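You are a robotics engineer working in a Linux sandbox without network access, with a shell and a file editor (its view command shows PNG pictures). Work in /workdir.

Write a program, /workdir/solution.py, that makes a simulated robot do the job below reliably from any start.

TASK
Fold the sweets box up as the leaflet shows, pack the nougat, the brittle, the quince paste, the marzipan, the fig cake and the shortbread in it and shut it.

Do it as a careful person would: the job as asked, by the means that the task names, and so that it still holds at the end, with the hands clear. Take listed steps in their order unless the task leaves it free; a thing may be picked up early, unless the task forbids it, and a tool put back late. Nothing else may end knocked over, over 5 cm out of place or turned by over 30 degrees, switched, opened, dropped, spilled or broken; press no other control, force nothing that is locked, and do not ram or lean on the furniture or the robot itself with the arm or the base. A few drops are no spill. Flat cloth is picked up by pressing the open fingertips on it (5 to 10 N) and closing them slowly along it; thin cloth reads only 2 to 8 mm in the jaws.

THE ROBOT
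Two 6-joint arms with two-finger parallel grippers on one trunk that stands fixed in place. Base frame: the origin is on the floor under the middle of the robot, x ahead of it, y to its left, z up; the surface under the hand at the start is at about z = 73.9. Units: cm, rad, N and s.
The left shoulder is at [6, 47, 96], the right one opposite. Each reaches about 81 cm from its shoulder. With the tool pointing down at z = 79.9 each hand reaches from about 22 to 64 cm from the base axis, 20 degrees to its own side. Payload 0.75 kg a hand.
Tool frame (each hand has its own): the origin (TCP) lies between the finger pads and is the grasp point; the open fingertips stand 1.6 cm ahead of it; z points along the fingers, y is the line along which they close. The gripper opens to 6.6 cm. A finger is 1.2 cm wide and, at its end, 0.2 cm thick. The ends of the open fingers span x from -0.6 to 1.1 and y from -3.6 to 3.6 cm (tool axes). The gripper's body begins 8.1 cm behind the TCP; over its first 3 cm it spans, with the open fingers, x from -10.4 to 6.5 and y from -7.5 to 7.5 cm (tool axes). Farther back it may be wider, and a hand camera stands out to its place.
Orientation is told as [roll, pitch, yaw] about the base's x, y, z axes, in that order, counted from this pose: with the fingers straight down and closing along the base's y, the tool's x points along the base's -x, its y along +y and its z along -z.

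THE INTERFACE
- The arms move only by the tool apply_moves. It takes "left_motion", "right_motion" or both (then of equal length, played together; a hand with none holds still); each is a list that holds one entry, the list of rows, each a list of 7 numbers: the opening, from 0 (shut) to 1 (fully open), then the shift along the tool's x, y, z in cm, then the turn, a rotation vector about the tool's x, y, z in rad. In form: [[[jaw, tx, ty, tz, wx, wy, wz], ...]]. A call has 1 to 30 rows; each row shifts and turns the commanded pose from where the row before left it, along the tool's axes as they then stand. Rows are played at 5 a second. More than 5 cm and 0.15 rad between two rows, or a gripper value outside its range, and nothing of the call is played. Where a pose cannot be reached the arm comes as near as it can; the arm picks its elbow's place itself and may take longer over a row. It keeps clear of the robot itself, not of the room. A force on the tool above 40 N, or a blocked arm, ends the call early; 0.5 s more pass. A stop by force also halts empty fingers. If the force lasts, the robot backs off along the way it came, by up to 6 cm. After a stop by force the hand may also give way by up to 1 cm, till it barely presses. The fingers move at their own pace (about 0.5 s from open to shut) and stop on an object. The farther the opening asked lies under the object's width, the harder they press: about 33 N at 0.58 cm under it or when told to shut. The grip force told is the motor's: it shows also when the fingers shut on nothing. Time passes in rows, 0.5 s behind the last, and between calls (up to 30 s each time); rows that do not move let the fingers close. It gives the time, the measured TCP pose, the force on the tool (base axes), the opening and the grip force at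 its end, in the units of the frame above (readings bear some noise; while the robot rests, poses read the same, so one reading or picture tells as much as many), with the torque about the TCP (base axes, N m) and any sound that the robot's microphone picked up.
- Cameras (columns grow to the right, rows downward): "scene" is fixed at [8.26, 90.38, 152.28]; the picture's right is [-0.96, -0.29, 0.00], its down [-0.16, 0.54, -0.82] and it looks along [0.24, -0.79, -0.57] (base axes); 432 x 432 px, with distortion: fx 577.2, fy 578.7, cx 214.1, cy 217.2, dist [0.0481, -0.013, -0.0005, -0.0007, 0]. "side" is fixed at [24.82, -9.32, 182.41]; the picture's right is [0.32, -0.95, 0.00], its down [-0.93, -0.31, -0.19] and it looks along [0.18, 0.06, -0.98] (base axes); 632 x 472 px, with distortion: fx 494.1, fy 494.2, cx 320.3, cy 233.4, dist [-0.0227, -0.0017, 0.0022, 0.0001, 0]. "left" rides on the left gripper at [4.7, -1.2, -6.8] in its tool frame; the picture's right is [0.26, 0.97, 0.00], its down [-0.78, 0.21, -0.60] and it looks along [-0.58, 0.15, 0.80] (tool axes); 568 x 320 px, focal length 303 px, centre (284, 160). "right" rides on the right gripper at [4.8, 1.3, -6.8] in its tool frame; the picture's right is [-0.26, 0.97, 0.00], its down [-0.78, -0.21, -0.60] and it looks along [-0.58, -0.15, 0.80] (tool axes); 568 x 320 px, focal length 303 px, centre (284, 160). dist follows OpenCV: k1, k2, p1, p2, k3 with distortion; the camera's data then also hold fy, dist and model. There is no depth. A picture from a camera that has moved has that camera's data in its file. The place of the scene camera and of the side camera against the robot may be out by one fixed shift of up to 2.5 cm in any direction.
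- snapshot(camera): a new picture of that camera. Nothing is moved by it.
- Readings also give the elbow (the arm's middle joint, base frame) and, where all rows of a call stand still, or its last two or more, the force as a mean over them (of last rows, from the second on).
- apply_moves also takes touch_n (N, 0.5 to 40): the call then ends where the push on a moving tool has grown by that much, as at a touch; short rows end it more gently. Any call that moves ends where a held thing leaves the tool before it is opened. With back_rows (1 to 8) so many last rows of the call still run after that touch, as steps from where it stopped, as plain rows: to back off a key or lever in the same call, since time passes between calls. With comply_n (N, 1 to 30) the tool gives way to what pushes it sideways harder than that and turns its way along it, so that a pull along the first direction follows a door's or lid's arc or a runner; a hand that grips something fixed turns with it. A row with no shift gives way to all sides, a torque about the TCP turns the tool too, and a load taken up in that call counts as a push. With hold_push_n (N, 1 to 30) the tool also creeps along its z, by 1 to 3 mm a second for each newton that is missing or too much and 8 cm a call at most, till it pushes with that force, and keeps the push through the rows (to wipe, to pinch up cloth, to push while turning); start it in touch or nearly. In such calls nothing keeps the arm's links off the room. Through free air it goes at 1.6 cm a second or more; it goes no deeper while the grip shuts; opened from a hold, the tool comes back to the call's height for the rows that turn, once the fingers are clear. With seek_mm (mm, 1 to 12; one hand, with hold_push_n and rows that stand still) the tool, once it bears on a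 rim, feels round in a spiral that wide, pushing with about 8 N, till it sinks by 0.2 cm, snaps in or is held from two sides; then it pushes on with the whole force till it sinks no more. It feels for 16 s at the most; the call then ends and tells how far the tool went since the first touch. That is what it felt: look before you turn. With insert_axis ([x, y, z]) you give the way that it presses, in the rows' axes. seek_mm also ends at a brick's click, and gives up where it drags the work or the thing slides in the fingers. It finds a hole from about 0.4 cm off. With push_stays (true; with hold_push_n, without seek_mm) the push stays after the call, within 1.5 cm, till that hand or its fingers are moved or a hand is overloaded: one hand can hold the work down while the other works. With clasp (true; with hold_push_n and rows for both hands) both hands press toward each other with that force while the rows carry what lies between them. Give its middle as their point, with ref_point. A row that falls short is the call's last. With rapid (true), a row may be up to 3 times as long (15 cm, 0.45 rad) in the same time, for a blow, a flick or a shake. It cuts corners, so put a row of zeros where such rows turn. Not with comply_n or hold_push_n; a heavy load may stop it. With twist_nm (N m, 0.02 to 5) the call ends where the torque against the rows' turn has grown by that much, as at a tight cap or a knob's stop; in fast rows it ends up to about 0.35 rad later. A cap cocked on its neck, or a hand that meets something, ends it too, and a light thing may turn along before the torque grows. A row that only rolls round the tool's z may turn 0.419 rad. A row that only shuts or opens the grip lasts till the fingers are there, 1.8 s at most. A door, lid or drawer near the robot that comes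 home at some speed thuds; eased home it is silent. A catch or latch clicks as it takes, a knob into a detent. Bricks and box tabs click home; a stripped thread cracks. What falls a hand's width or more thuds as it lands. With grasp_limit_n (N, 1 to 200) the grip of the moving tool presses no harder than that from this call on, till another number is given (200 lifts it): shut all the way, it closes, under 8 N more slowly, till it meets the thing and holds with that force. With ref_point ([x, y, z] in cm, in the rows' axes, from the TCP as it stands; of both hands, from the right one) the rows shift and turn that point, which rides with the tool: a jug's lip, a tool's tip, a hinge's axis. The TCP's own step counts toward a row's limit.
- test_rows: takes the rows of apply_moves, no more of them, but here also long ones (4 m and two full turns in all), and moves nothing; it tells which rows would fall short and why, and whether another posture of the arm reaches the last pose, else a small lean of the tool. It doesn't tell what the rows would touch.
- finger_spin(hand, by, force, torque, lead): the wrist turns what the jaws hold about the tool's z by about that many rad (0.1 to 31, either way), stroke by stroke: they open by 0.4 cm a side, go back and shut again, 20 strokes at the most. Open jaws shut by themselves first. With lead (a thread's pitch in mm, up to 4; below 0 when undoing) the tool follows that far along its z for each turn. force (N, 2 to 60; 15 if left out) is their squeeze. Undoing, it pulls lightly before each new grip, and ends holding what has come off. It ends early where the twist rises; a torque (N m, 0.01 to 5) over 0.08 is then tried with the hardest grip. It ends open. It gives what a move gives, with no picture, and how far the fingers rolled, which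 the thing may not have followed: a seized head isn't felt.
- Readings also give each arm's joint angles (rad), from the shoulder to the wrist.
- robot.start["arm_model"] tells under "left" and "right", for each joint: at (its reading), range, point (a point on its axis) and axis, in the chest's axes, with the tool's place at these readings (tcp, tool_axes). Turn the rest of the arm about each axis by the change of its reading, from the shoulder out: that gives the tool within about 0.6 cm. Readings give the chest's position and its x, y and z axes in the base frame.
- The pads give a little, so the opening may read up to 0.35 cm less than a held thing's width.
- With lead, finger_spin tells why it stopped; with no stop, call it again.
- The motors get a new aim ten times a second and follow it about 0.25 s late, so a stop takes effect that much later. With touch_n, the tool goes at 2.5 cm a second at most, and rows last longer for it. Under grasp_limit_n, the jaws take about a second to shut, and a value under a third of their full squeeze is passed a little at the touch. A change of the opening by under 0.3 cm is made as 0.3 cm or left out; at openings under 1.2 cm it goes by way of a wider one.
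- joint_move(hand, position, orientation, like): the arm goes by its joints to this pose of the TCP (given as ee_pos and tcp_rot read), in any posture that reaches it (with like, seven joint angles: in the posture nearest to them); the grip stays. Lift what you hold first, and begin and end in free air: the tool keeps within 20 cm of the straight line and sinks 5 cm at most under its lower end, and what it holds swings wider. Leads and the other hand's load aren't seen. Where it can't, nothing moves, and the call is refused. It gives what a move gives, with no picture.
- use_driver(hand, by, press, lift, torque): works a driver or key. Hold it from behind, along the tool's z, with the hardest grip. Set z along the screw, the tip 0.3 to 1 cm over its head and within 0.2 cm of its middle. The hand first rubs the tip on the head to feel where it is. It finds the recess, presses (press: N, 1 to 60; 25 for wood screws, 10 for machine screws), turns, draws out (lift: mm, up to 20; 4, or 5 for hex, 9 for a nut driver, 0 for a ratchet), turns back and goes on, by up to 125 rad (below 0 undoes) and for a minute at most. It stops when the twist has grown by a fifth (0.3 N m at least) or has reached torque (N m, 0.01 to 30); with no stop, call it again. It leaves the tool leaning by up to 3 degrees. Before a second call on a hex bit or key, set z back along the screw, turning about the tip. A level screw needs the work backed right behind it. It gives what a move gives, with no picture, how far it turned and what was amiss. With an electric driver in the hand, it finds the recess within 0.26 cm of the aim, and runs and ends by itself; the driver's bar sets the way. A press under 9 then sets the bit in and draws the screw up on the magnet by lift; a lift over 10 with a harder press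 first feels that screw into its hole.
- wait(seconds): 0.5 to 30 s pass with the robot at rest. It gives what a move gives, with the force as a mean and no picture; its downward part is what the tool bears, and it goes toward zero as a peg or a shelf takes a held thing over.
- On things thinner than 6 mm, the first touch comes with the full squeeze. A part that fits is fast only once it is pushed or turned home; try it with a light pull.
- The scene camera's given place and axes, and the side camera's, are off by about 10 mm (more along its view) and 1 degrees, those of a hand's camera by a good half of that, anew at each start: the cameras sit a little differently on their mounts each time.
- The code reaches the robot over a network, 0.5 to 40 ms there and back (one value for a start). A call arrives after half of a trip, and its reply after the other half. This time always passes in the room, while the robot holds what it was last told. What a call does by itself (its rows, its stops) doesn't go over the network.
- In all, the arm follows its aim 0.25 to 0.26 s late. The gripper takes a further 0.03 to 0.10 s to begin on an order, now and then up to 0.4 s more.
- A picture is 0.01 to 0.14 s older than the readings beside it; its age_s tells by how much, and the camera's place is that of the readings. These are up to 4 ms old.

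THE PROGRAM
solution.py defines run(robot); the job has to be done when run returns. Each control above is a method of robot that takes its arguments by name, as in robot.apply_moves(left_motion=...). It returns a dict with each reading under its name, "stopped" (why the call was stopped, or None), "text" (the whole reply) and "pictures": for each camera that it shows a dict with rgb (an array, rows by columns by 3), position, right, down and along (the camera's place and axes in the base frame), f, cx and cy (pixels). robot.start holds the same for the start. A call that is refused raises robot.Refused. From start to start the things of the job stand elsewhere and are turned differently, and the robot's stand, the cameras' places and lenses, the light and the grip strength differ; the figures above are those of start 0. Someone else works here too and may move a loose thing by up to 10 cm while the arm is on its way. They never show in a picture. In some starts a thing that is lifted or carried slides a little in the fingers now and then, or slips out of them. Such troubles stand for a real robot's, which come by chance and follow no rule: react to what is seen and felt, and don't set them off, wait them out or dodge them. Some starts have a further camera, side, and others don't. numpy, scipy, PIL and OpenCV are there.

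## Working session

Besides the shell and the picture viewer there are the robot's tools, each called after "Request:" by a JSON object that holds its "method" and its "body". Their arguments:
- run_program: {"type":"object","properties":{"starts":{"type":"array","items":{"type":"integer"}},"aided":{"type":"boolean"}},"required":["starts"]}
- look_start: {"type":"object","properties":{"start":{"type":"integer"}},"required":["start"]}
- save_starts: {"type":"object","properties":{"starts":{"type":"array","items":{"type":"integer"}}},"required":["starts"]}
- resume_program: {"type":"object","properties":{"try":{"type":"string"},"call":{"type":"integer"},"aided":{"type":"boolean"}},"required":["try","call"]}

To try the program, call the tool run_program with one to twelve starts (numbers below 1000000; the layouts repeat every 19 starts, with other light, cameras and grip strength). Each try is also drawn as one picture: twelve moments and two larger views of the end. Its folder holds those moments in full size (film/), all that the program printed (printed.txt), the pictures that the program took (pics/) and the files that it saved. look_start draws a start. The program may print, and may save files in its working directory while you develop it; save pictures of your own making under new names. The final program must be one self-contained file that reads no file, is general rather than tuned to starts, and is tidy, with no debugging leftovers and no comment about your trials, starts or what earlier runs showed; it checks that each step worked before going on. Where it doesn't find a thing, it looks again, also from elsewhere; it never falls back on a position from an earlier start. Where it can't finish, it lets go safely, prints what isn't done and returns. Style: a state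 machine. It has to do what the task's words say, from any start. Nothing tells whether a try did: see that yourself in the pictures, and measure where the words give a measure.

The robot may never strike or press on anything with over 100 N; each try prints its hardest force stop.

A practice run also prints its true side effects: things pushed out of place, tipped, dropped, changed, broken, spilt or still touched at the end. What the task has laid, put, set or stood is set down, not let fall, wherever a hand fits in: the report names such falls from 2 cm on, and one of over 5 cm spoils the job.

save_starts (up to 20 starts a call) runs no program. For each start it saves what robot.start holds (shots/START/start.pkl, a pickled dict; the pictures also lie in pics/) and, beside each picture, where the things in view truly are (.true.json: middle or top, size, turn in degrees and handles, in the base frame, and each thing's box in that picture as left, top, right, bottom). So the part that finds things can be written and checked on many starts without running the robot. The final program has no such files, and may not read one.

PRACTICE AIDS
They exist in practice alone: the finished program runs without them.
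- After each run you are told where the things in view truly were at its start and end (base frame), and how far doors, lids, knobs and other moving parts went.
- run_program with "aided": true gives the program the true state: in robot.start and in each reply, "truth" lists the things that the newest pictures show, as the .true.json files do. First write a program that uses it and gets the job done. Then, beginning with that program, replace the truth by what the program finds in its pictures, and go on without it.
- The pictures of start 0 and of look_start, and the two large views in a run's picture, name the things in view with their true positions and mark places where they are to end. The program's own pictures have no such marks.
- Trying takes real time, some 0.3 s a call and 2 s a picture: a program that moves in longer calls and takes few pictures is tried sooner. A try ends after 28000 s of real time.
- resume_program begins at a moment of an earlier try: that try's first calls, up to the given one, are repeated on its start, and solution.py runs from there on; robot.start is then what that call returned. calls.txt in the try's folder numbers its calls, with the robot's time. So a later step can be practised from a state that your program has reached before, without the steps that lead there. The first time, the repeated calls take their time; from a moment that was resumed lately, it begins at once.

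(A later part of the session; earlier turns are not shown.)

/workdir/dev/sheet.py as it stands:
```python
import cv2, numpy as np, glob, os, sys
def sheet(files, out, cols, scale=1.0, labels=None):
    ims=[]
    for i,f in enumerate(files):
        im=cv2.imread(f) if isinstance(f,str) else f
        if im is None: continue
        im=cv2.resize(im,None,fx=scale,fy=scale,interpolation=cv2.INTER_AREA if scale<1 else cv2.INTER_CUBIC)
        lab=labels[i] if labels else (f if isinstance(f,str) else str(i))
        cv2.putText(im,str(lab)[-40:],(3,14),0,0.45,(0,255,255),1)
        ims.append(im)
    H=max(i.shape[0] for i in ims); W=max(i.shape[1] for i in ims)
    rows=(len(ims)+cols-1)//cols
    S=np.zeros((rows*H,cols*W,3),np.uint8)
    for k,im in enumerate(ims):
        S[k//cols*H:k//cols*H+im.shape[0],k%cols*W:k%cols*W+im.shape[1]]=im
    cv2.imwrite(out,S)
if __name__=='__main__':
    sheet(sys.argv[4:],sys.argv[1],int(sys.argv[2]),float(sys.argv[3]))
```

View /workdir/runs/086_start17/film.png

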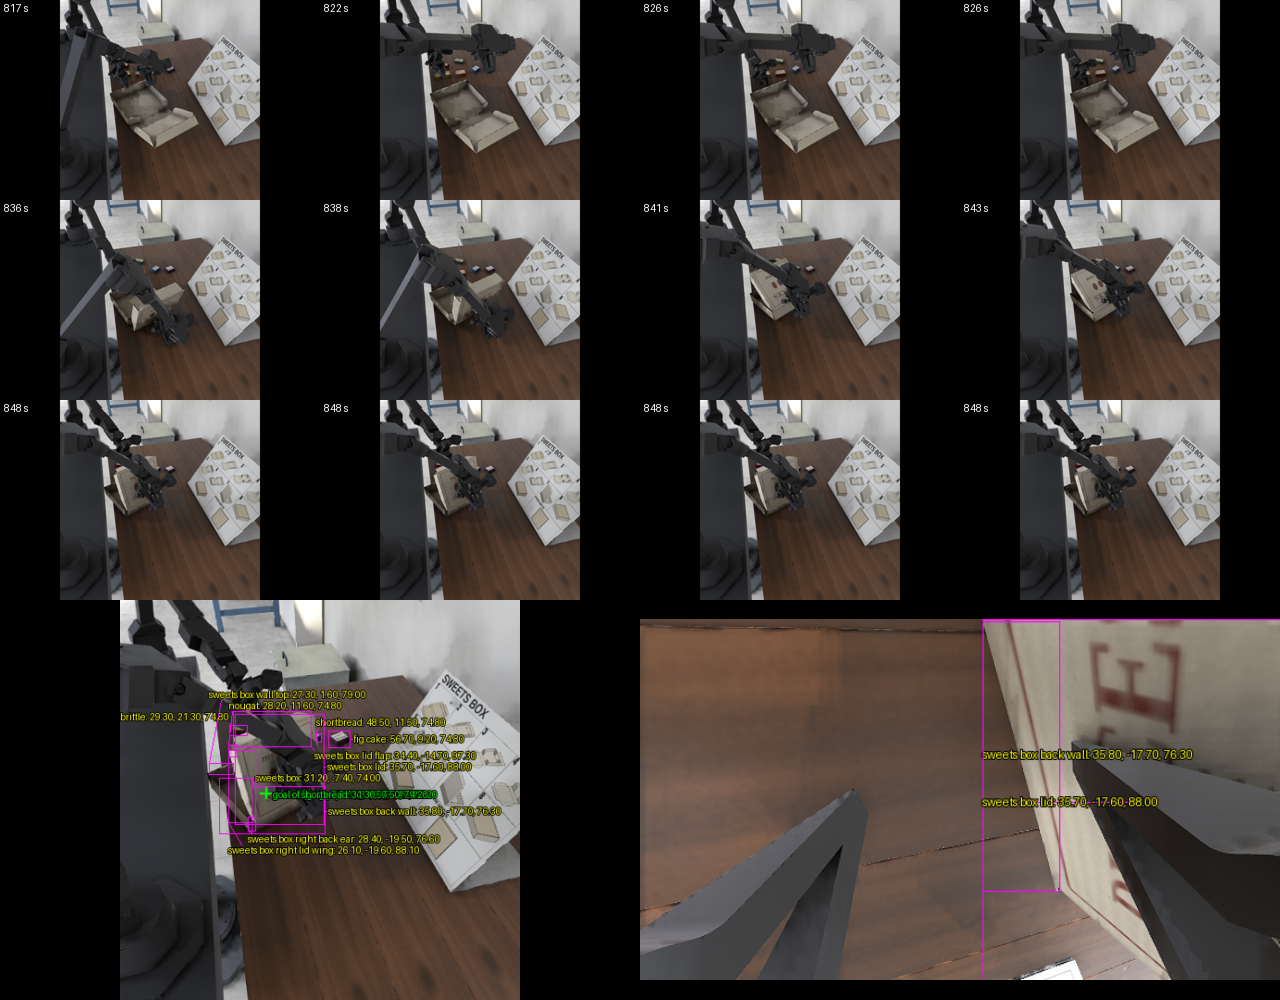

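```bash
cd /workdir; cat dev/job.py
```

```text
from m import *
SH=np.eye(6)[1]; O=np.zeros(3)
def loc(b,p): return (b.B.T@(p-b.c)).round(1)
def yawof(B): return deg(np.arctan2(B[1,0],B[0,0]))
def park(h):
    h.rise(14); s=1 if h.h=='left' else -1; h.jump(A([33,s*(22 if s>0 else 48),TZ+18]),R0)
class Blade:
    def __init__(s,h,P,lam=50):
        s.h=h; s.P=unit(P); s.n=s.P*cs(lam)[0]+UP*cs(lam)[1]; s.z=0
        s.R=min((lean(s.P,lam,s.n*sg) for sg in (1,-1)),key=lambda R:R[0,0])
    def at(s,t,f=O,**k):
        r=-3.47*s.n; return dict(p=A(t,float)-r,R=s.R,f=f,m=np.cross(r,f)/100,**k)
    def tip(s): p,R=s.h.pose(); return p-3.47*R[:,1]*np.sign(R[:,1]@s.n)
    def near(s,t,z=1.5):
        h=s.h
        if norm(lg(h.R.T@s.R))>.6 or norm(s.tip()-t)>12: h.hover(s.at(t),6.6,z=9)
        h.path([s.at(t+z*UP,jaw=6.6)]); h.trim()
    def land(s,t,down=2):
        s.h.path([s.at(t,n=2),s.at(t,-down*UP,n=2)]); s.z=s.tip()[2]-TZ
def place(b,goal,yaw,P=12):
    L,R=b.L,b.R; K=Blade(L,Rz(rad(25))@[0,-1,0],40); y0=yawof(b.B); G=A([*goal,TZ]); pl,pr=A([0,12.6,.3]),A([0,-22,.3])
    pos=lambda t,q:b.c+t*(G-b.c)+Rz(rad(y0+t*(yaw-y0)))@q
    RR=lean([1,0,0],0,[0,1,0]); L.hover(K.at(pos(0,pl)),6.6); R.hover(dict(p=pos(0,pr),R=RR),0)
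    b.both([K.at(pos(0,pl)+2*UP)],[dict(p=pos(0,pr)+2*UP)]); L.trim(); R.trim()
    n=int(max(norm(pos(1,q)-pos(0,q)) for q in (pl,pr))/1.5)+2
    def way(q,mk):
        fr=.42*P*unit(pos(1,q)-pos(0,q))
        return [mk(pos(0,q),0*UP,n=2),mk(pos(0,q),-P*UP,n=2)]+[mk(pos(t,q),fr-P*UP) for t in np.arange(n+1)/n]+[mk(pos(1,q),fr-P*UP,n=2),mk(pos(1,q),-P*UP),mk(pos(1,q),0*UP,n=2),mk(pos(1,q)+9*UP,0*UP)]
    b.both(way(pl,K.at),way(pr,lambda p,f,**k:dict(p=p,f=f,**k))); L.go(p=L.p+[0,10,2]); b.snap('scene'); b.snap('right'); print('place',b.state())
def press(h,p,P,**k):
    h.path([dict(p=p,n=2,**k),dict(f=-.5*P*UP,n=2)]); h.path([dict(f=-np.clip(1.5*P+4-h.force()[2],.5*P,1.4*P)*UP,n=2)])
def pin(b,u,v,P=15,tilt=20):
    h=b.R; R=lean(b.B[:,1],tilt,b.B[:,0]); R=min((R,R@Rz(np.pi)),key=lambda R:abs(h.posture(b.W(u,v,.3),R)[0][5])); p=b.W(u,v,.3+.5*cs(tilt)[1])
    h.hover(dict(p=p,R=R),6.6); h.go(p=p+4*UP); h.trim(); press(h,p,P)
def stop(b,K,E):
    d=K.P; K.near(E-d); K.land(E-d,3); K.h.path([K.at(E+.2*d,-4*UP+2*d,n=3)])
def flift(b,K,E,w,nm,N=6,top=32,down=2):
    h=K.h; d=K.P; K.near(E-1.2*d); K.land(E-1.2*d,down)
    h.path([K.at(E+.2*d,-down*UP+2*d,n=3),K.at(E+.2*d,-down*UP+4*d,n=2)]); T=K.tip(); T-=d*max(0,(T-E)@d-.4)
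    h.path([K.at(T,-down*UP+N*d,n=2)]+[K.at(T+w*(1-cs(a)[0])*d+w*cs(a)[1]*UP,N*(1-a/120)*(d*cs(a)[0]-UP*cs(a)[1])) for a in np.linspace(0,top,7)]+[{}])
    t=K.tip()-T; a=b.ang(nm,h.h); p=K.tip()
    h.path([K.at(p-.5*d,n=3),K.at(E-1.5*d+(p[2]-TZ)*UP,n=2)]); r=b.ang(nm,h.h)
    print(nm,'T',round((T-E)@d,2),round(T[2]-TZ,2),'tip',round(t@d,2),round(t[2],2),'a',a,'rest',r); return r
class Fold:
    def __init__(s,b,name,H,D,w,h=None,tau=0):
        s.b=b; s.h=h or b.R; s.name=name; s.Hl,s.Dl=H,D; s.w=w; s.tau=tau; s.set(b.c,b.B)
        s.sg=1; s.sg=1 if abs(s.h.posture(**s.at(90,2))[0][5])<np.pi/2 else -1
    def set(s,c,B): s.H=c+B@A([*s.Hl,.15]); s.D=B@A([*s.Dl,0]); return s
    def at(s,a,r,side=0,off=O,**k):
        w=-s.D*cs(a)[0]+UP*cs(a)[1]; n=s.D*cs(a)[1]+UP*cs(a)[0]
        return dict(p=s.H+r*w+side*n+off,R=frame(-w,n*s.sg)@rv([0,rad(s.tau)*s.sg,0]),**k)
def erect(b,F,P=10):
    h=F.h; I=.7*F.D+.15*UP; out=[]; at=lambda rho,o,**k:F.at(90+rho,0,-o/2-.08,I,jaw=o,**k); w=at(0,6.6)
    h.hover(w,6.6); h.go(p=w['p']+4*UP); h.trim(); press(h,w['p'],P)
    h.path([at(0,5.8),at(0,5.1),at(6,5.1),at(12,4.8),at(18,4.8),at(24,4.5),{}],grasp_limit_n=200); out.append((h.opening(),b.ang(F.name),round(h.force()[2])))
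    h.path([at(24,o) for o in (4,3.5,3,2.5,2,1.5)]+[dict(f=O,n=2),F.at(110,2.6,n=3)]); out.append((h.opening(),b.ang(F.name)))
    print('erect',*out)
def roll(b,F,top=147,hold=10,r=2.6,end=88):
    h=F.h; out=[]; ax=np.cross(UP,F.D)
    h.path([F.at(110,r,jaw=0,n=3)]); out.append((h.opening(),b.ang(F.name)))
    rr=h.path([F.at(a,r,f=-2*UP,m=ax*.4) for a in np.linspace(115,top,7)]); out.append((h.opening(),b.ang(F.name),round(h.force()[2]),rr['stopped']))
    b.last=b.r.wait(seconds=hold); out.append(b.ang(F.name))
    h.path([F.at(a,r,f=O) for a in np.linspace(top-7,end,8)]); out.append(b.ang(F.name)); print('roll',F.name,*out,b.state())
def release(b,h,jaw=4,z=9):
    for i in range(3):
        if not h.path([dict(jaw=jaw,n=3),dict(p=h.p+max(0,TZ+z-h.p[2])*UP)])['stopped']: break
def carry(b,F,goal,yaw,r=2.6):
    c0,y0=b.c.copy(),yawof(b.B); G=A([*goal,TZ]); n=int(norm(G-c0)/1.5+abs(yaw-y0)/4)+2
    F.h.path([F.set(c0+t*(G-c0),Rz(rad(y0+t*(yaw-y0)))).at(88,r,off=.4*UP) for t in np.arange(n+1)/n]); F.h.trim(1); b.snap(F.h.h); print('carry',b.state())
def prop_ear(b,sd):
    nm=('right','left')[sd>0]+' back ear'; V=b.B[:,1]; KL=Blade(b.L,-V,48); stop(b,KL,b.W(sd*13,15.77,0)); K=Blade(b.R,V,22)
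    for i in range(3):
        if flift(b,K,b.W(sd*12.5,-15.45,0),5.6,nm)>4: break
    else: raise Unreach('ear')
    z=K.z; K=Blade(b.R,V,42); W=lambda v,h:b.W(sd*12.8,v,z+h); K.near(W(-16.5,0)); K.land(W(-16.5,0),1)
    b.R.path([K.at(W(-14.5,.1),1.5*V,n=2),K.at(W(-12.2,.3),V,n=3),K.at(W(-12.2,.5))]); E=KL.tip()
    b.both([KL.at(E+1.2*V,-UP,n=2),{}],[{},K.at(W(-11.8,2.8),n=3)]); b.snap('left'); print('prop',b.truth['sweets box']['foot_top_z'],b.state())
    b.L.path([KL.at(E-3.4*V,-UP-V,n=4)]); b.R.path([K.at(W(-13,.5),n=2),K.at(W(-17.5,.7),n=3),K.at(W(-18,6))]); return KL
def sweep(b,K,sd,top=60):
    h=b.L; V=b.B[:,1]; nm=('right','left')[sd>0]+' side'; U=sd*13.6; out=[]; pin(b,sd*2.5,4); b.snap('left'); c,B=b.c+K.z*UP,b.B; W=lambda *p:c+B@p; out.append(loc(b,K.tip()))
    h.path([K.at(W(U,v,0),-d*UP-f*V) for v,f,d in ((11,1,2),(10,3,2),(8.8,4,0))],step=1); out.append((loc(b,K.tip()),b.ang(nm,'left')))
    for rng in ((10,40),(50,top)):
        h.path([K.at(W(sd*(10.15+3.6*cs(a)[0]+.5*cs(a)[1]),8.6,3.6*cs(a)[1]-.6*cs(a)[0]),-2*V+min(7,.2*a)*(UP*cs(a)[0]-.6*sd*B[:,0]*cs(a)[1]),dq=-.01*SH) for a in np.arange(rng[0],rng[1]+1,10)]); out.append((loc(b,K.tip()),h.force().round(),b.ang(nm,'left')))
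    h.path([K.at(W(sd*15.5,9,1.5),n=4),K.at(W(sd*15.5,18,5)),K.at(W(sd*14,24,10))]); a=b.ang(nm,'left'); print(nm,*out,'->',a,b.state()); b.R.rise(9); b.snap('right'); return a
def wall(b,sd): return Fold(b,('right','left')[sd>0]+' side',(sd*10.15,-3),(-sd,0),4.9)
def prop_wall(b,F,K,E,lift=6):
    d=K.P; K.near(E-1.5*d); K.land(E-1.5*d,1); F.h.path([F.at(88,2.6,off=lift*UP,n=4)]); b.snap('left'); print('lifted',b.truth['sweets box'],b.state())
    K.h.path([K.at(E+3.2*d+K.z*UP,d-UP,n=4)]); F.h.path([F.at(88,2.6,off=.5*UP,n=4)]); release(b,F.h); b.snap('right')
def raise_ear(b,sd):
    nm=('right','left')[sd>0]+' back ear'; V=b.B[:,1]; KL=Blade(b.L,-V,48); stop(b,KL,b.W(sd*13,15.77,0)); K=Blade(b.R,V,22)
    for i in range(3):
        if flift(b,K,b.W(sd*12.5,-15.45,0),5.6,nm)>4: break
    else: raise Unreach('ear')
    W=lambda v,h:b.W(sd*12.5,v,K.z+h)
    b.R.path([K.at(W(-16.7,.1),n=3),K.at(W(-16.7,0),-UP,n=2),K.at(W(-14.5,.1),1.5*V,n=2),K.at(W(-12.2,.6),2*V,n=2),K.at(W(-10.9,2.6),3*V,n=3),K.at(W(-10,3.5),3*V,n=2),{}]); a=b.ang(nm)
    b.both([KL.at(KL.tip()+2*V+UP,n=2),KL.at(KL.tip()+8*V+9*UP)],[K.at(W(-15,4)),K.at(W(-17,7))]); r=b.ang(nm); print('scoop',a,r,b.state()); return r
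def spanner(b,sd,eps,top=60,hold=2):
    h=b.R; U,V=b.B[:,0],b.B[:,1]; H=b.W(sd*10.15,0,.15); nm=('right','left')[sd>0]+' side'; out=[]
    def at(a,e,s,sg,**k):
        Q=rv(-sd*V*rad(a)); d=-V*cs(e)[0]+UP*cs(e)[1]
        return dict(p=H+Q@(sd*2.5*U-9.85*V+s*d),R=Q@frame(-d,sg*U),**k)
    e=min(eps+10,75); sg=1 if at(0,e,1,1)['R'][2,0]>0 else -1; e1=max((80,85,90,95,100),key=lambda x:h.margin([at(a,x,1,sg) for a in range(0,top+1,10)])-.002*x)
    h.path([at(0,e,7.5,sg,jaw=6.6),at(0,e,4,sg)]); h.trim(); h.path([at(0,e,1.1,sg,n=2),dict(jaw=0,n=3)]); out.append((h.opening(),b.ang(nm),b.state()))
    ax=-sd*V; h.path([at(0,e1,1.1,sg)]+[at(a,e1,1.1,sg,f=-2*UP,m=ax*.3*a/top) for a in np.linspace(7,top,8)]+[dict(n=5*hold)]); out.append((h.opening(),b.ang(nm),b.state()))
    h.path([at(a,e1,1.1,sg,f=O) for a in np.linspace(top-7,22,5)]); out.append(b.ang(nm))
    for i in range(2): h.path([dict(jaw=6.6,n=2),at(22,e1-10,7,sg)])
    r=b.ang(nm); print('spanner',e1,*out,r,b.state()); return r
def lpin(b,u,v,P=8,lam=42):
    K=Blade(b.L,-b.B[:,1],lam); t=b.W(u,v,.3); K.near(t,2.5); b.L.path([K.at(t,n=2),K.at(t,-P*UP,n=3)]); return K
def unpin(b):
    b.L.path([dict(f=O,n=2),dict(p=b.L.p+[0,6,9])])
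class Ear:
    def __init__(s,b,sd,fb):
        s.b=b; s.sd=sd; s.fb=fb; s.U,s.V=b.B[:,0],b.B[:,1]; s.H=b.W(sd*10.15,fb*9.85,.15); s.sg=1
        s.side=('right','left')[sd>0]+' side'; s.name=('right ','left ')[sd>0]+('back','front')[fb>0]+' ear'
    def at(s,a,e,r,d,tau=None,twist=0,**k):
        w=s.sd*s.U*cs(a)[0]+UP*cs(a)[1]; n=-s.sd*s.U*cs(a)[1]+UP*cs(a)[0]; E=s.fb*s.V*cs(e)[0]+n*cs(e)[1]; N=n*cs(e+twist)[0]-s.fb*s.V*cs(e+twist)[1]
        if tau is None: tau=deg(np.arctan2(E[2],w[2]))
        return dict(p=s.H+r*w+d*E,R=frame(-w*cs(tau)[0]-E*cs(tau)[1],s.sg*N),**k)
    def choose(s,h,way):
        m=[]
        for s.sg in (1,-1): m.append(h.margin(way()))
        s.sg=(1,-1)[int(np.argmax(m))]; dbg('margins',m)
def overfold(b,sd,a0,e0,top=142,hold=8):
    h=b.R; E=Ear(b,sd,-1); out=[]; t0=deg(np.arctan2(cs(a0)[0]*cs(e0)[1],cs(a0)[1])); r,d=1.4,3.0; ax=-sd*E.V
    flat=lambda:[E.at(a0+t*(88-a0),e0*(1-t),r,d,t0*(1-t),twist=-12*t) for t in np.arange(1,5)/4]
    over=lambda:[E.at(a,0,r,d,0,twist=-12*(a<115),f=-(2+6*(a-90)/50)*UP,m=ax*.4*(a-70)/70) for a in np.linspace(97,top,7)]
    turn=lambda:[E.at(88,e,2.4,3.6,0) for e in np.linspace(20,160,8)]
    E.choose(h,lambda:[E.at(a0,e0,r,d)]+flat()+over()+turn())
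    w=E.at(a0,e0,r,d); back=lambda x,**k:dict(p=w['p']-x*w['R'][:,2],R=w['R'],**k)
    h.rise(11,jaw=3.5); h.jump(**back(8)); h.path([back(5)]); h.trim(); h.path([back(0,n=3),dict(jaw=0,n=3)],grasp_limit_n=200); out.append((h.opening(),b.ang(E.name),b.ang(E.side)))
    h.path(flat()); out.append((h.opening(),b.ang(E.name),b.ang(E.side)))
    rr=h.path(over()); out.append((h.opening(),b.ang(E.name),b.ang(E.side),round(h.force()[2]),rr['stopped']))
    b.last=b.r.wait(seconds=hold)
    h.path([E.at(a,0,r,d,0,f=O) for a in np.linspace(top-7,88,8)]); h.path([dict(jaw=1.5)]); h.path([E.at(88,0,2.4,3.6,0,jaw=1.5),dict(jaw=0,n=2)]); out.append((h.opening(),b.ang(E.name),b.ang(E.side)))
    h.path(turn()+[dict(n=5)]); out.append((h.opening(),b.ang(E.name),b.ang(E.side)))
    h.path([E.at(88,e,2.4,3.6,0) for e in np.linspace(150,85,4)]); release(b,h,2.5); b.snap('right'); print('overfold',*out,b.state())
def turn_ear(b,sd,fb,a0,e0=0):
    h=b.R; E=Ear(b,sd,fb); out=[]
    turn=lambda:[E.at(a0,e,2.4,3.6,0) for e in np.linspace(e0,160,9)]
    E.choose(h,turn); h.rise(11,jaw=3.5); h.jump(**E.at(a0,e0,10,3.6,0)); h.path([E.at(a0,e0,7,3.6,0)]); h.trim(); h.path([E.at(a0,e0,2.4,3.6,0,n=3),dict(jaw=0,n=3)],grasp_limit_n=200); out.append((h.opening(),b.ang(E.name)))
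    h.path(turn()+[dict(n=5)]); out.append((h.opening(),b.ang(E.name),b.ang(E.side)))
    h.path([E.at(a0,e,2.4,3.6,0) for e in np.linspace(150,85,4)]); release(b,h,2.5); b.snap('right'); print('turn',*out,b.state())
def lift_ear(b,sd,pin,N=6,top=32,lam=12):
    h=b.R; nm=('right','left')[sd>0]+' back ear'; V=b.B[:,1]; K=Blade(h,V,lam); w=5.6
    for i in range(3):
        E=b.W(sd*12.7,-15.45,0); d=unit((pin-E)*[1,1,0]); d=d/(d@V)
        K.near(E-.65*V); K.land(E-.65*V,1); z=(K.z+.05)*UP
        h.path([K.at(E-.65*V+z),K.at(E+.5*V+z,n=3),K.at(E+.5*V+z,2*d,n=2)]); T=K.tip()
        h.path([K.at(T,N*d,n=2)]+[K.at(T+w*(1-cs(a)[0])*V+w*cs(a)[1]*UP,N*(1-a/120)*(d*cs(a)[0]-UP*cs(a)[1])) for a in np.linspace(0,top,7)]+[{}])
        t=K.tip()-T; a=b.ang(nm); p=K.tip()
        h.path([K.at(p-.5*V,n=3),K.at(E-1.5*V+(p[2]-TZ)*UP,n=2)]); r=b.ang(nm)
        print(nm,'T',round((T-E)@V,2),round(K.z,2),round(T[2]-TZ,2),'tip',round(t@V,2),round(t[2],2),'a',a,'rest',r)
        if r>6: break
    else: raise Unreach('ear')
    K=Blade(h,V,22); W=lambda v,z:b.W(sd*12.7,v,z)
    h.path([K.at(W(-16.7,.8),n=3),K.at(W(-16.6,.45),n=2)]); h.trim(1); h.path([K.at(W(-14.8,.45),n=2),K.at(W(-12.2,1.3),V,n=2),K.at(W(-10.9,3),1.5*V,n=3),K.at(W(-9.6,3.5),1.5*V,n=2),{}]); a=b.ang(nm)
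    h.path([K.at(W(-15,4)),K.at(W(-17,7))]); r=b.ang(nm); print('scoop',a,r,b.state())
    if r<35: raise Unreach('scoop')
    return r
def erect2(b,F,P=9):
    h=F.h; I=.7*F.D+.15*UP; out=[]; at=lambda rho,o,**k:F.at(90+rho,0,-o/2-.08,I,jaw=o,**k); w=at(0,6.6)
    h.hover(w,6.6); h.go(p=w['p']+4*UP); h.trim(); press(h,w['p'],P)
    h.path([at(0,5.8),at(0,5.1),at(6,5.1),at(12,4.8),at(18,4.8),at(24,4.5)]+[at(24-3*i,o) for i,o in enumerate((4,3.5,3,2.5,2))]+[dict(f=O,n=2),F.at(96,1.2,n=2),dict(jaw=0,n=10)],grasp_limit_n=200); out.append((h.opening(),b.ang(F.name)))
    release(b,h,5); r=b.ang(F.name); print('erect',*out,r,b.state()); return r
def move(b,sd,goal,yaw,a=82):
    F=wall(b,sd); h=b.R; h.hover(F.at(a,2),4); h.path([F.at(a,7)]); h.trim(); h.path([F.at(a,2,n=3),dict(jaw=0,n=3)]); carry(b,F,goal,yaw,2); release(b,h); b.snap('right')
def chain(f,S,s):
    e=lambda a:A(cs(a)); return A([10.15,.15])+4.9*e(f)+.6*e(f+S/2)+s*e(f+S)-.15*e(f+S+90),e(f+S+90)
def rpin(b,u,v,P=14,tilt=28):
    h=b.R; R=lean(b.B[:,1],tilt,b.B[:,0]); R=R if R[:,0]@b.B[:,1]>0 else R@Rz(np.pi); p=b.W(u,v,.3+.5*cs(tilt)[1])
    h.hover(dict(p=p,R=R),0,12); h.go(p=p+4*UP); h.trim(); press(h,p,P)
def enter(b,sd,goal,yaw,u=-3):
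    F=Fold(b,'',(sd*10.15,1),(-sd,0),4.9); h=b.R; h.hover(F.at(85,2),4); h.path([F.at(85,7)]); h.trim(); h.path([F.at(85,2,n=3),dict(jaw=0,n=3)]); carry(b,F,goal,yaw,2)
    V=b.B[:,1]; K=Blade(b.L,-V,48); K.near(b.W(u,23.5,0),3); h.path([F.at(88,2,off=5.5*UP,n=4)]); b.snap('left'); print('lifted',[(n,b.seen[n]['centre']) for n in ('sweets box','inner wall') if n in b.seen])
    b.L.path([K.at(b.W(u,22,1.6)),K.at(b.W(u,18,1.6),n=3)]); h.path([F.at(88,2,off=1*UP,n=4)]); release(b,h); b.snap('right'); print('enter',b.state()); return K
def curl(b,K,u=-3):
    h=b.L; V=b.B[:,1]; way=[]
    for f in (15,25,35,45,55,65,73,73,73):
        (v,z),(nv,nz)=chain(f,12,3.0); way.append(K.at(b.W(u,v,z),(2+f/60)*(nv*V+nz*UP)))
    h.path(way); b.snap('left'); print('curl',loc(b,K.tip()),h.force().round(),b.state())
    h.path([K.at(b.W(u,16,7),n=3),K.at(b.W(u,21,7),n=2),K.at(b.W(u,27,13))]); b.snap('left'); print('curl',b.state())
def crease(b,f0,goal,yaw,top=146,low=14):
    h=b.R; c,B=b.c.copy(),b.B.copy(); sg=1
    def at(fw,psi,s=1.4,pose=None,**k):
        c_,B_=pose or (c,B); V=B_[:,1]; (v,z),_=chain(fw,psi-fw,s); d=V*cs(psi)[0]+UP*cs(psi)[1]; n=-V*cs(psi)[1]+UP*cs(psi)[0]
        return dict(p=c_+B_@[0,v,z]+.15*n,R=frame(-d,sg*n),**k)
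    U=B[:,0]; rollw=lambda:[at(f0,a,m=U*.25,f=-3*UP) for a in np.linspace(70,top,10)]+[at(f,top,m=U*.35,f=-9*UP) for f in np.linspace(f0,low,3)]
    m=[]
    for sg in (1,-1): m.append(h.margin([at(f0,62)]+rollw()))
    sg=(1,-1)[int(np.argmax(m))]; dbg('margins',m)
    w=at(f0,f0+2); R=at(f0,62)['R']; h.rise(14,jaw=4.5); h.jump(w['p']-6.5*R[:,2],R); h.trim(); h.path([dict(p=w['p'],n=3),dict(jaw=0,n=4)],grasp_limit_n=200); b.snap('right'); print('grip',h.opening(),b.state())
    h.path(rollw()+[dict(n=20)]); b.snap('right'); print('rolled',h.opening(),h.force().round(),b.state())
    h.path([at(f,a,f=O) for f,a in zip(np.linspace(low,30,6),np.linspace(top-5,100,6))]); y0=yawof(B); G=A([*goal,TZ]); b.snap('right'); print('back',b.state())
    h.path([at(30,100,pose=(c+t*(G-c),Rz(rad(y0+t*(yaw-y0))))) for t in np.arange(1,9)/8]); h.trim(1); release(b,h,3,12); b.snap('right'); print('creased',b.state())
def fork(b,u=-3):
    h=b.L; V=b.B[:,1]; c,B=b.c.copy(),b.B.copy()
    def at(v,z,lam,o,fv=0,fz=0,**k):
        K=Blade(h,-V,lam); f=fv*V+fz*UP; r=o/2*K.n
        return dict(p=c+B@[u,v,z]-r,R=K.R,jaw=o,f=f,m=np.cross(r,f)/100,**k)
    h.path([at(19,10,35,4.8),at(18,6.8,35,4.8)]); h.trim()
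    for way in ([at(13,7,35,4.8,n=3),at(10.5,7.2,35,4.8,-2,-1,n=2),at(9.3,7,35,4.8,-2,-2,n=2)],[at(7.4,6.6,32,4.6,-4,-3,n=3)],[at(7,5.5,25,4.5,-3,-5,n=3)],[at(7.1,3.8,12,3.9,0,-7,n=3)],[at(7.4,2,2,3.3,0,-7,n=3)],[at(7.9,1.3,0,2.7,0,-3,n=2),at(8.6,1.2,0,1.9,0,-1,n=2),at(9.4,1.2,0,.9,0,-1,n=2),dict(jaw=0,n=5)]):
        r=h.path(way,grasp_limit_n=200); b.snap('left'); b.snap('right'); print('fork',loc(b,h.pose()[0]),h.force().round(),h.opening(),b.last['left_finger_force'],b.state(),r['stopped'],[l for l in r['text'].split('\n') if 'sound' in l or 'click' in l])
    b.snap('scene'); release(b,h,4,10); b.snap('left'); print('released',b.state())
def sounds(r): return [l for l in r['text'].split('\n') if not l.startswith(('left','right','chest','time_s')) and 'so far' not in l]
def fork(b,u=-3):
    h=b.L; V=b.B[:,1]; c,B=b.c.copy(),b.B.copy()
    def at(v,z,lam,o,fv=0,fz=0,**k):
        K=Blade(h,-V,lam); f=fv*V+fz*UP; r=(o/2+.1)*K.n
        return dict(p=c+B@[u,v,z]+r,R=K.R,jaw=o,f=f,m=np.cross(r,fz*UP)/100-np.cross(r,fv*V)/100,ramp=1,**k)
    h.path([at(19,9,44,6.6),at(18,3.4,44,6.6)]); h.trim()
    for way in ([at(13,3.4,44,6.6,n=3),at(10.8,4,44,6.6,-4,n=4)],[at(10.7,4,44,4.2,-3,-1,n=4)],[at(10.6,3.9,22,3.7,0,-8,n=4)],[at(10.5,3.2,8,3.6,1,-12,n=4)],[at(10.5,1,0,3.5,1,-12,n=4)],[at(10.5,1,0,2,0,-5,n=3),at(10.4,1,0,.9,0,-2,n=3),dict(jaw=0,n=5)]):
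        r=h.path(way,grasp_limit_n=200); b.snap('left'); b.snap('right'); print('fork',loc(b,h.pose()[0]),h.force().round(),h.opening(),b.last['left_finger_force'],b.state(),r['stopped'],sounds(r))
    b.snap('scene'); release(b,h,4,10); b.snap('left'); print('released',b.state())
class Blade(Blade):
    def __init__(s,h,P,lam=50,o=6.6): super().__init__(h,P,lam); s.o=o; s.r=o/2+.17
    def at(s,t,f=O,**k):
        r=-s.r*s.n; return dict(p=A(t,float)-r,R=s.R,f=f,m=np.cross(r,f)/100,**k)
    def tip(s): p,R=s.h.pose(); return p-s.r*R[:,1]*np.sign(R[:,1]@s.n)
    def near(s,t,z=1.5):
        h=s.h
        if norm(lg(h.R.T@s.R))>.6 or norm(s.tip()-t)>12: h.hover(s.at(t),s.o,z=9)
        h.path([s.at(t+z*UP,jaw=s.o)]); h.trim()
def lpin(b,u,v,P=12,lam=42):
    K=Blade(b.L,-b.B[:,1],lam,0); t=b.W(u,v,.3); K.near(t,2.5); b.L.path([K.at(t,n=2),K.at(t,-P*UP,n=3)]); return t
def overfold(b,sd,a0,e0,top=140,hold=5):
    h=b.R; E=Ear(b,sd,-1); out=[]; t0=deg(np.arctan2(cs(a0)[0]*cs(e0)[1],cs(a0)[1])); r,d=1.4,3.0; ax=-sd*E.V
    see=lambda t:out.append((t,h.opening(),round(h.force()[2]),b.ang(E.name),b.ang(E.side)))
    flat=lambda:[E.at(a0+t*(88-a0),e0*(1-t),r,d,t0*(1-t),twist=-12*t) for t in np.arange(1,5)/4]
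    over=lambda r,d,top:[E.at(a,0,r,d,0,twist=-12*(a<115),f=-(2+6*(a-90)/50)*UP,m=ax*.4*(a-70)/70) for a in np.linspace(97,top,6)]
    turn=lambda:[E.at(90,e,2.4,3.6,0) for e in np.linspace(20,160,8)]
    E.choose(h,lambda:[E.at(a0,e0,r,d)]+flat()+over(r,d,top)+turn())
    w=E.at(a0,e0,r,d); back=lambda x,**k:dict(p=w['p']-x*w['R'][:,2],R=w['R'],**k)
    h.rise(11,jaw=3.5); h.jump(**back(8)); h.path([back(5)]); h.trim(); h.path([back(0,n=3),dict(jaw=0,n=3)],grasp_limit_n=200); see('grip')
    h.path(flat()+over(r,d,top-6)); see('over')
    h.path([E.at(a,0,r,d,0,f=O) for a in np.linspace(top-14,80,6)]); h.path([dict(jaw=1.5)]); h.path([E.at(80,0,3.1,2.4,0,jaw=1.5,n=2),dict(jaw=0,n=2)]); see('regrip')
    h.path(over(3.1,2.4,top)); see('over'); R=h.R
    h.path([dict(E.at(a,0,3.1,2.4,0),R=R,f=-F*UP) for a,F in ((150,12),(158,16),(165,20),(165,20))]); see('press')
    b.last=b.r.wait(seconds=hold); see('held')
    h.path([dict(E.at(148,0,3.1,2.4,0),R=R,f=-5*UP,n=2)]+[E.at(a,0,3.1,2.4,0,f=O) for a in np.linspace(top-7,90,7)]); see('back'); h.path([dict(jaw=2)]); h.path([E.at(90,0,2.4,3.6,0,jaw=2,n=2),dict(jaw=0,n=2)]); see('regrip')
    h.path(turn()+[dict(n=5)]); see('turn')
    h.path([E.at(90,e,2.4,3.6,0) for e in np.linspace(150,85,4)]); release(b,h,2.5); b.snap('right'); print('overfold',*out,b.state())
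def side(b,sd):
    nm=('right','left')[sd>0]; t=lpin(b,sd*7,18.5); e=lift_ear(b,sd,t); a=spanner(b,sd,e); overfold(b,sd,a,b.ang(nm+' back ear')); turn_ear(b,sd,1,b.ang(nm+' side')); unpin(b)
def fork(b,u=-3):
    h=b.L; V=b.B[:,1]; c,B=b.c.copy(),b.B.copy()
    def at(v,z,lam,o,fv=0,fz=0,**k):
        K=Blade(h,-V,lam); f=fv*V+fz*UP; r=(o/2+.1)*K.n
        return dict(p=c+B@[u,v,z]+r,R=K.R,jaw=o,f=f,m=np.cross(r,fz*UP)/100-np.cross(r,fv*V)/100,ramp=1,**k)
    def tips():
        p,R=h.pose(); n=R[:,1]*np.sign(-R[:,1]@V)*(h.opening()/2+.1); return (B.T@(p+n-c))[1:],(B.T@(p-n-c))[1:]
    def run(way):
        r=h.path(way,grasp_limit_n=200); b.snap('left'); b.snap('scene'); t=b.truth
        print('up,low',*A(tips()).round(1),h.force().round()[1:],h.opening(),b.last['left_finger_force'],*[''.join(w[0] for w in n.split())+f"={t[n]['now']:.0f}"+'?'*(b.when[n]<b.last['time_s']-.3) for n in ('front wall','wall top','inner wall','right side','left side','right front ear','left front ear')],[s[:60] for s in sounds(r)])
    h.path([at(19,9,44,6.6),at(18,3.4,44,6.6)]); h.trim()
    run([at(13,3.4,44,6.6,n=3),at(10.6,4,44,6.6,-4,n=4)]); run([at(10.6,4,44,4.2,-3,-1,n=4)]); run([at(10.7,4.4,20,3.7,-1,-5,n=4)])
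    lam=20
    for P in (9,12,15,15,18,18,18,18):
        up,low=tips(); z=up[1]; slope=deg(np.arcsin(np.clip((5.8-z)/3,0,.9))); o=max(2.6,.6+3.1*cs(slope)[0]); lam=max(lam-5,3)
        run([at(10.7,max(1,z-.3-o*cs(lam)[1]),lam,o,0,-P,n=3)])
        if z<1.8: break
    if tips()[0][1]<2.5:
        run([at(10.5,1,0,2,0,-5,n=3)]); run([at(10.4,1,0,.9,0,-2,n=3),dict(jaw=0,n=5)])
    b.snap('scene'); release(b,h,4,10); b.snap('left'); print('released',b.state())
def fstate(b,r=None):
    b.snap('left'); b.snap('right'); t=b.truth
    print(*[f"{h.h[0]} {loc(b,h.pose()[0])} {h.force().round()}" for h in (b.L,b.R)],b.L.opening(),*[''.join(w[0] for w in n.split())+f"={t[n]['now']:.0f}"+'?'*(b.when[n]<b.last['time_s']-.3) for n in ('front wall','wall top','inner wall','right side','left side','right front ear','left front ear') if n in t],[s[:80] for s in sounds(r)] if r else '')
def thumb(b,u=6,v=11.2,lam=58):
    h=b.R; V=b.B[:,1]; K=Blade(h,V,lam,0); t=b.W(u,v,5.2)
    K.R=max((K.R,K.R@Rz(np.pi)),key=lambda R:h.margin([dict(p=t,R=R)])-R[0,0]*.2); dbg('x',K.R[:,0])
    h.jump(**K.at(t+4*UP-3*V)); h.path([K.at(t+1.8*UP)]); h.trim(); fstate(b,h.path([K.at(t,n=3),K.at(t,-4*UP,n=2)]))
    for P in (12,20,27): fstate(b,h.path([K.at(t,-P*UP,n=3)]))
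    return K,t
```

```bash
cd /workdir; for r in 077 084 085; do echo == $r; cat runs/${r}_*/printed.txt | cut -c1-200; done; cat dev/show.py; python3 dev/show.py 086 2 1 4 5 6 7
```

```text
== 077
l [-0.   9.7  2.3] [-1.  4.  4.] r [ -0.  -27.1  26. ] [ 1. -0. -3.] [ 33.1 -14.7] 14 be=7 la=22 lf=81 wt=72 rbe=82 lbe=78 
l [-1.1  8.7  5.3] [ 0. -2. 14.] r [  0.  -27.2  26.2] [ 1.  0. -1.] [ 33.1 -14.7] 14 be=12 la=22 lf=81 wt=70 rbe=82 lbe=78? []
l [-1.1  8.7  5.3] [ 3. -4. 22.] r [  0.  -27.2  26.2] [ 0.  1. -2.] [ 33.1 -14.7] 14 be=12 la=22 lf=81 wt=70 rbe=82 lbe=78? []
l [-1.1  8.7  5.3] [ 1. -4. 32.] r [  0.1 -27.2  26.3] [ 2.  0. -1.] [ 33.1 -14.7] 14 be=12 la=22 lf=81 wt=70 rbe=82 lbe=78? []
l [-0.9  9.5  7.3] [ 2. -4. -4.] r [ -0.3 -27.3  26.3] [ 1. -0. -2.] [ 33.  -14.6] 15 be=6 la=22 llw=93 lf=81 wt=70 rbe=82? lbe=78? 
l [-0.1  9.5  5.3] [ 1. -3. 10.] r [ -0.4 -27.3  26.3] [ 2.  0. -0.] [ 33.  -14.6] 15 be=6 la=22 llw=93 lf=81 wt=70 rbe=82? lbe=78? 
l [-0.1  9.5  5.3] [-1.  1. 13.] r [ -0.  -18.   13.3] [ 4. -2. -4.] [ 33.  -14.6] 15 be=23 la=51 rlw=93 llw=93 lf=81 wt=55 rbe=82? lbe=78? []
l [-0.1  9.6  5.3] [-1.  1. 13.] r [  0.2 -14.8   4.5] [-2. -1.  2.] [ 33.  -14.6] 15 be=37 la=37 rlw=93? llw=93 lf=81? wt=52 rbe=82 lbe=80 []
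l [-0.2  9.5  5.3] [-1.  1. 13.] r [  0.2 -10.4   4.7] [ 3. -3. -2.] [ 33.1 -14.5] 15 be=90 la=31 rlw=93 llw=93 lf=81? wt=52 rbe=90 lbe=91 []
l [-0.2  9.5  5.3] [-1.  2. 13.] r [ 0.1 -9.   7.5] [ 4. -4. -4.] [ 33.1 -14.5] 15 be=90 la=35 rlw=93 llw=93 lf=81? wt=52 rbe=90? lbe=91? []
l [-0.2  9.5  5.3] [-2.  1. 13.] r [ 0.2 -8.1  6.9] [ 5. -2. -3.] [ 33.1 -14.5] 15 be=90 la=47 rlw=93? llw=93 lf=81 wt=52 rbe=90? lbe=91? []
l [-0.2  9.5  5.3] [-1.  2. 14.] r [ 0.2 -7.5  6.3] [ 2. -4. -2.] [ 33.1 -14.5] 15 be=90 la=62 rlw=93 llw=93 lf=81 wt=52 rbe=90? lbe=91? []
l [-0.2  9.5  5.3] [-0.  1. 12.] r [ 0.2 -7.3  5.9] [ 1. -4. -2.] [ 33.1 -14.5] 15 be=90 la=70 rlw=93 llw=93 lf=81 wt=52 rbe=90? lbe=91? []
l [-0.2  9.5  5.3] [-2.  1. 13.] r [ 0.2 -7.2  5.8] [ -5. -11.   9.] [ 33.1 -14.5] 15 be=90 la=75 rlw=93 llw=93 lf=81 wt=52 rbe=90? lbe=91? []
l [-0.2  9.6  5.3] [-2.  5. 14.] r [ 0.2 -7.2  6.1] [ -9. -18.  29.] [ 33.1 -14.5] 15 be=90 la=75 rlw=93 llw=93 lf=81 wt=53 rbe=90? lbe=91? []
[33.1, -14.5, 74.0] -165.0 0 iw=75 wt=53 fw=90 ls=87 rs=88? lf=81 lbe=91? rbe=90? l=75 llw=93 rlw=93 bw=91 rfe=90?
== 084
l [-0.2  8.7  5. ] [ 3. -5.  1.] r [ 4.7 -1.5 27. ] [ 6.  4. -1.] [ 32.9 -14. ] 17 be=21 la=9 wt=89 rbe=82 lbe=78 
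l [-0.2  6.   3.7] [-1.  6. 27.] r [ 4.7 -5.7 27.1] [ 4.  2. -0.] [31.6 -9.9] 16 be=21 la=9 wt=94 rbe=81 lbe=78 
l [0.1 3.9 2.2] [ 1.  0. 19.] r [ -0.7 -11.8   4.5] [2. 0. 0.] [30.9 -7.3] 18 be=21 la=9 wt=95 rbe=81 lbe=77 []
FAIL box moved
[30.9, -7.3, 74.0] -162.0 0 wt=95 fw=90 iw=86 ls=90 rs=90 rbe=81 lbe=77 lfe=90
== 085
l [-0.7 11.5  9.5] [ 2. -4. -4.] r [ 5.7 -4.1 28. ] [ 3.  1. -2.] [ 33.4 -15.2] 18 be=21 la=9 wt=89 rbe=82 lbe=78 
l [-0.3 10.4  3.7] [-2.  5.  1.] r [ 5.6 -4.1 28.2] [ 2.  1. -1.] [ 33.4 -15.2] 18 be=6 la=21 wt=89 rbe=82 lbe=78 
l [-0.3 10.2  3.2] [-5. 14.  6.] r [ -0.9 -14.6   4.8] [  8. -18.  -1.] [ 34.2 -14.2] 23 be=49 la=34 rlw=93 wt=79 rbe=82 lbe=80 []
l [-0.3 10.   3.2] [-2.  4. -0.] r [-0.7 -7.4  6.4] [ 2. -2. -2.] [ 33.7 -14.4] 20 be=90 la=64 rlw=93 llw=93 lf=81 wt=73 rbe=90 lbe=90 []
l [-0.2 10.   3.2] [-2.  3.  1.] r [-0.7 -8.1  6.2] [0. 1. 0.] [ 33.7 -14.4] 20 be=89 la=65 rlw=93 llw=93 lf=81 wt=73 rbe=90? lbe=90? []
l [-0.2  8.9  5.3] [-0.  1.  5.] r [-0.6 -8.2  6.2] [ 1. -0. -0.] [ 33.7 -14.4] 20 be=90 la=64 rlw=93 llw=93 lf=81 wt=73 rbe=90? lbe=90? 
l [-0.2  8.9  5.3] [-1.  1.  6.] r [-0.6 -8.1  6. ] [-3. -2.  2.] [ 33.7 -14.4] 20 be=90 la=69 rlw=93 llw=93 lf=83 wt=73 rbe=90? lbe=90? []
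l [-0.1  8.9  5.3] [-1.  1.  6.] r [-0.5 -8.2  6.1] [-7. -8. 14.] [ 33.7 -14.4] 20 be=91 la=71 rlw=93 llw=93 lf=87 wt=73 rbe=90? lbe=90? []
l [-0.  10.6  7. ] [ 3. -6. -3.] r [-0.8 -8.2  6. ] [-2. -2.  3.] [ 33.7 -14. ] 21 be=90 la=71 rlw=93 llw=93 lf=84 wt=73 rbe=90? lbe=90? 
l [-0.  10.6  7. ] [ 2. -6. -3.] r [-0.9 -8.2  5.3] [-5. -3.  8.] [ 33.7 -14. ] 21 be=91 la=83 rlw=93 llw=93 lf=62 wt=73 rbe=90? lbe=90? []
l [-0.2  7.2  5.9] [-0. -1.  8.] r [-1.  -8.1  5. ] [-2. -1.  2.] [ 33.8 -14. ] 21 be=90 la=88 rlw=93 llw=93? lf=20 wt=73 rbe=90? lbe=90? []
l [-0.2  7.2  5.8] [ 4. -7. 14.] r [-1.  -8.1  5. ] [-3. -2.  2.] [ 33.7 -14. ] 21 be=91 la=88 rlw=93 llw=93? lf=17 wt=73 rbe=90? lbe=90? []
l [-0.3  7.1  5.4] [ 3. -8. 20.] r [-0.9 -8.7  5. ] [-1. -1.  0.] [ 33.5 -13.5] 21 be=90 la=89 rlw=93 llw=93 lf=-38 wt=74 rbe=90? lbe=90? []
l [-0.2  7.2  5.4] [ 4. -8. 20.] r [ -1.2 -10.5  17. ] [ 0.  0. -4.] [ 33.5 -13.5] 21 be=90 la=89 rlw=93 llw=93 lf=-39 wt=74 rbe=90? lbe=90? 
l [ 0.8 11.8 13.4] [ 1. -3. -2.] r [ -1.3 -11.3  17.2] [ 1.  0. -2.] [ 33.  -12.8] 23 be=55 la=56 rlw=93 llw=93 lf=-4 wt=74 rbe=90? lbe=90? []
[33.0, -12.8, 74.1] -157.0 0 wt=74 fw=90 iw=105 rs=89? ls=89? rbe=90? lbe=90? bw=55 l=56 rlw=93 lf=-4 llw=93
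import pickle,cv2,numpy as np,sys,glob,os
sys.path.insert(0,'/workdir/dev')
from sheet import sheet
# usage: show.py run|- cols scale idx[:x0,y0,x1,y1] ...
run=sys.argv[1]
run=max(glob.glob('/workdir/runs/*'),key=os.path.getmtime) if run=='-' else '/workdir/runs/'+run
L=pickle.load(open(run+'/log.pkl','rb'))['snaps']; ims=[];labs=[]
for a in sys.argv[4:]:
    k,*c=a.split(':'); s=L[int(k)]; im=s['pic']['rgb'][:,:,::-1]
    if c: x0,y0,x1,y1=map(int,c[0].split(',')); im=im[y0:y1,x0:x1]
    ims.append((255*(im/255.)**0.75).astype(np.uint8)); labs.append(f"{k} {s['cam']} {s['tag']}")
sheet(ims,'/workdir/view/a.png',int(sys.argv[2]),float(sys.argv[3]),labs)Traceback (most recent call last):
  File "/workdir/dev/show.py", line 7, in <module>
    L=pickle.load(open(run+'/log.pkl','rb'))['snaps']; ims=[];labs=[]
                  ~~~~^^^^^^^^^^^^^^^^^^^^^
FileNotFoundError: [Errno 2] No such file or directory: '/workdir/runs/086/log.pkl'
```

View /workdir/view/a.png

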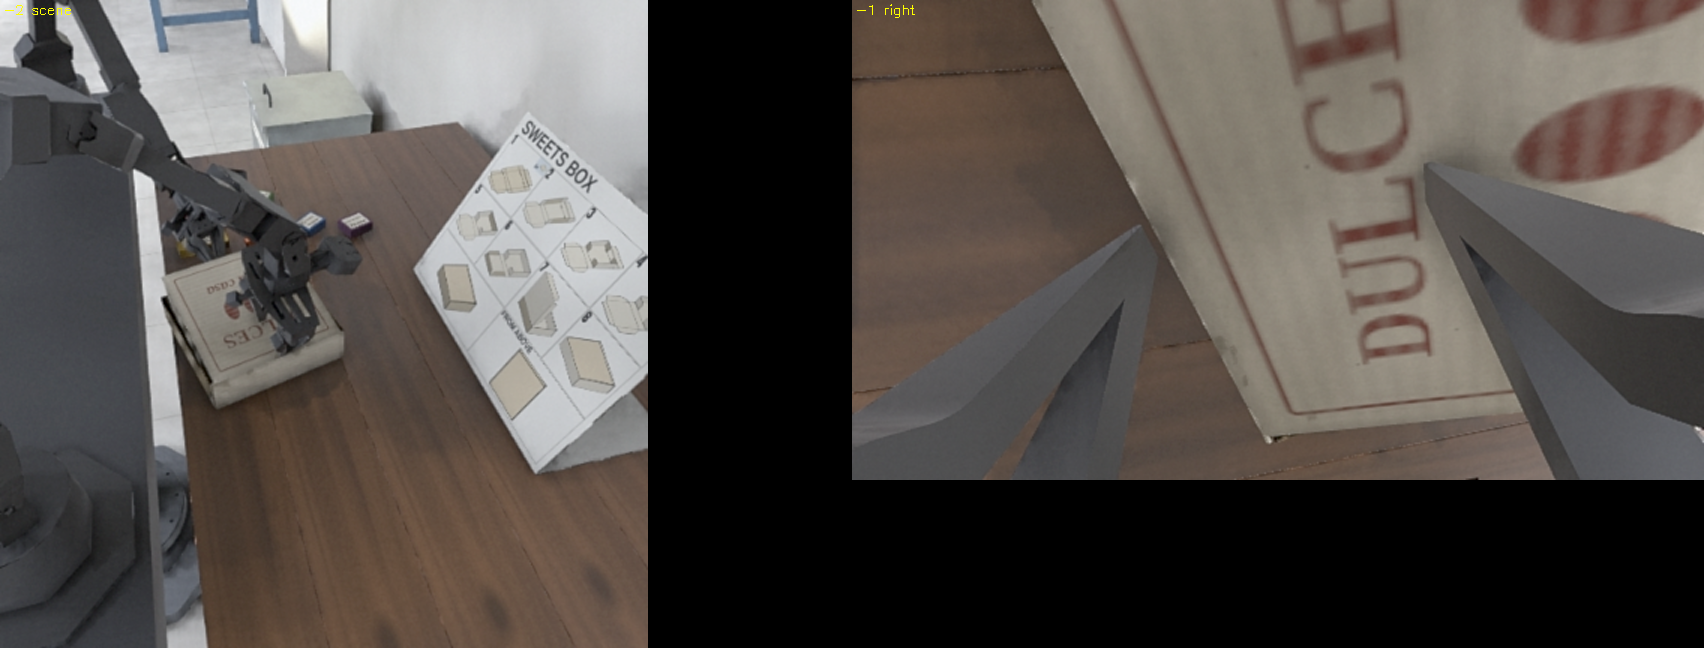

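```bash
cd /workdir; python3 dev/show.py - 2 2 4:60,130,330,350 6:60,130,330,350 8:60,130,330,350 12:60,130,330,350
```

```text
(no output)
```

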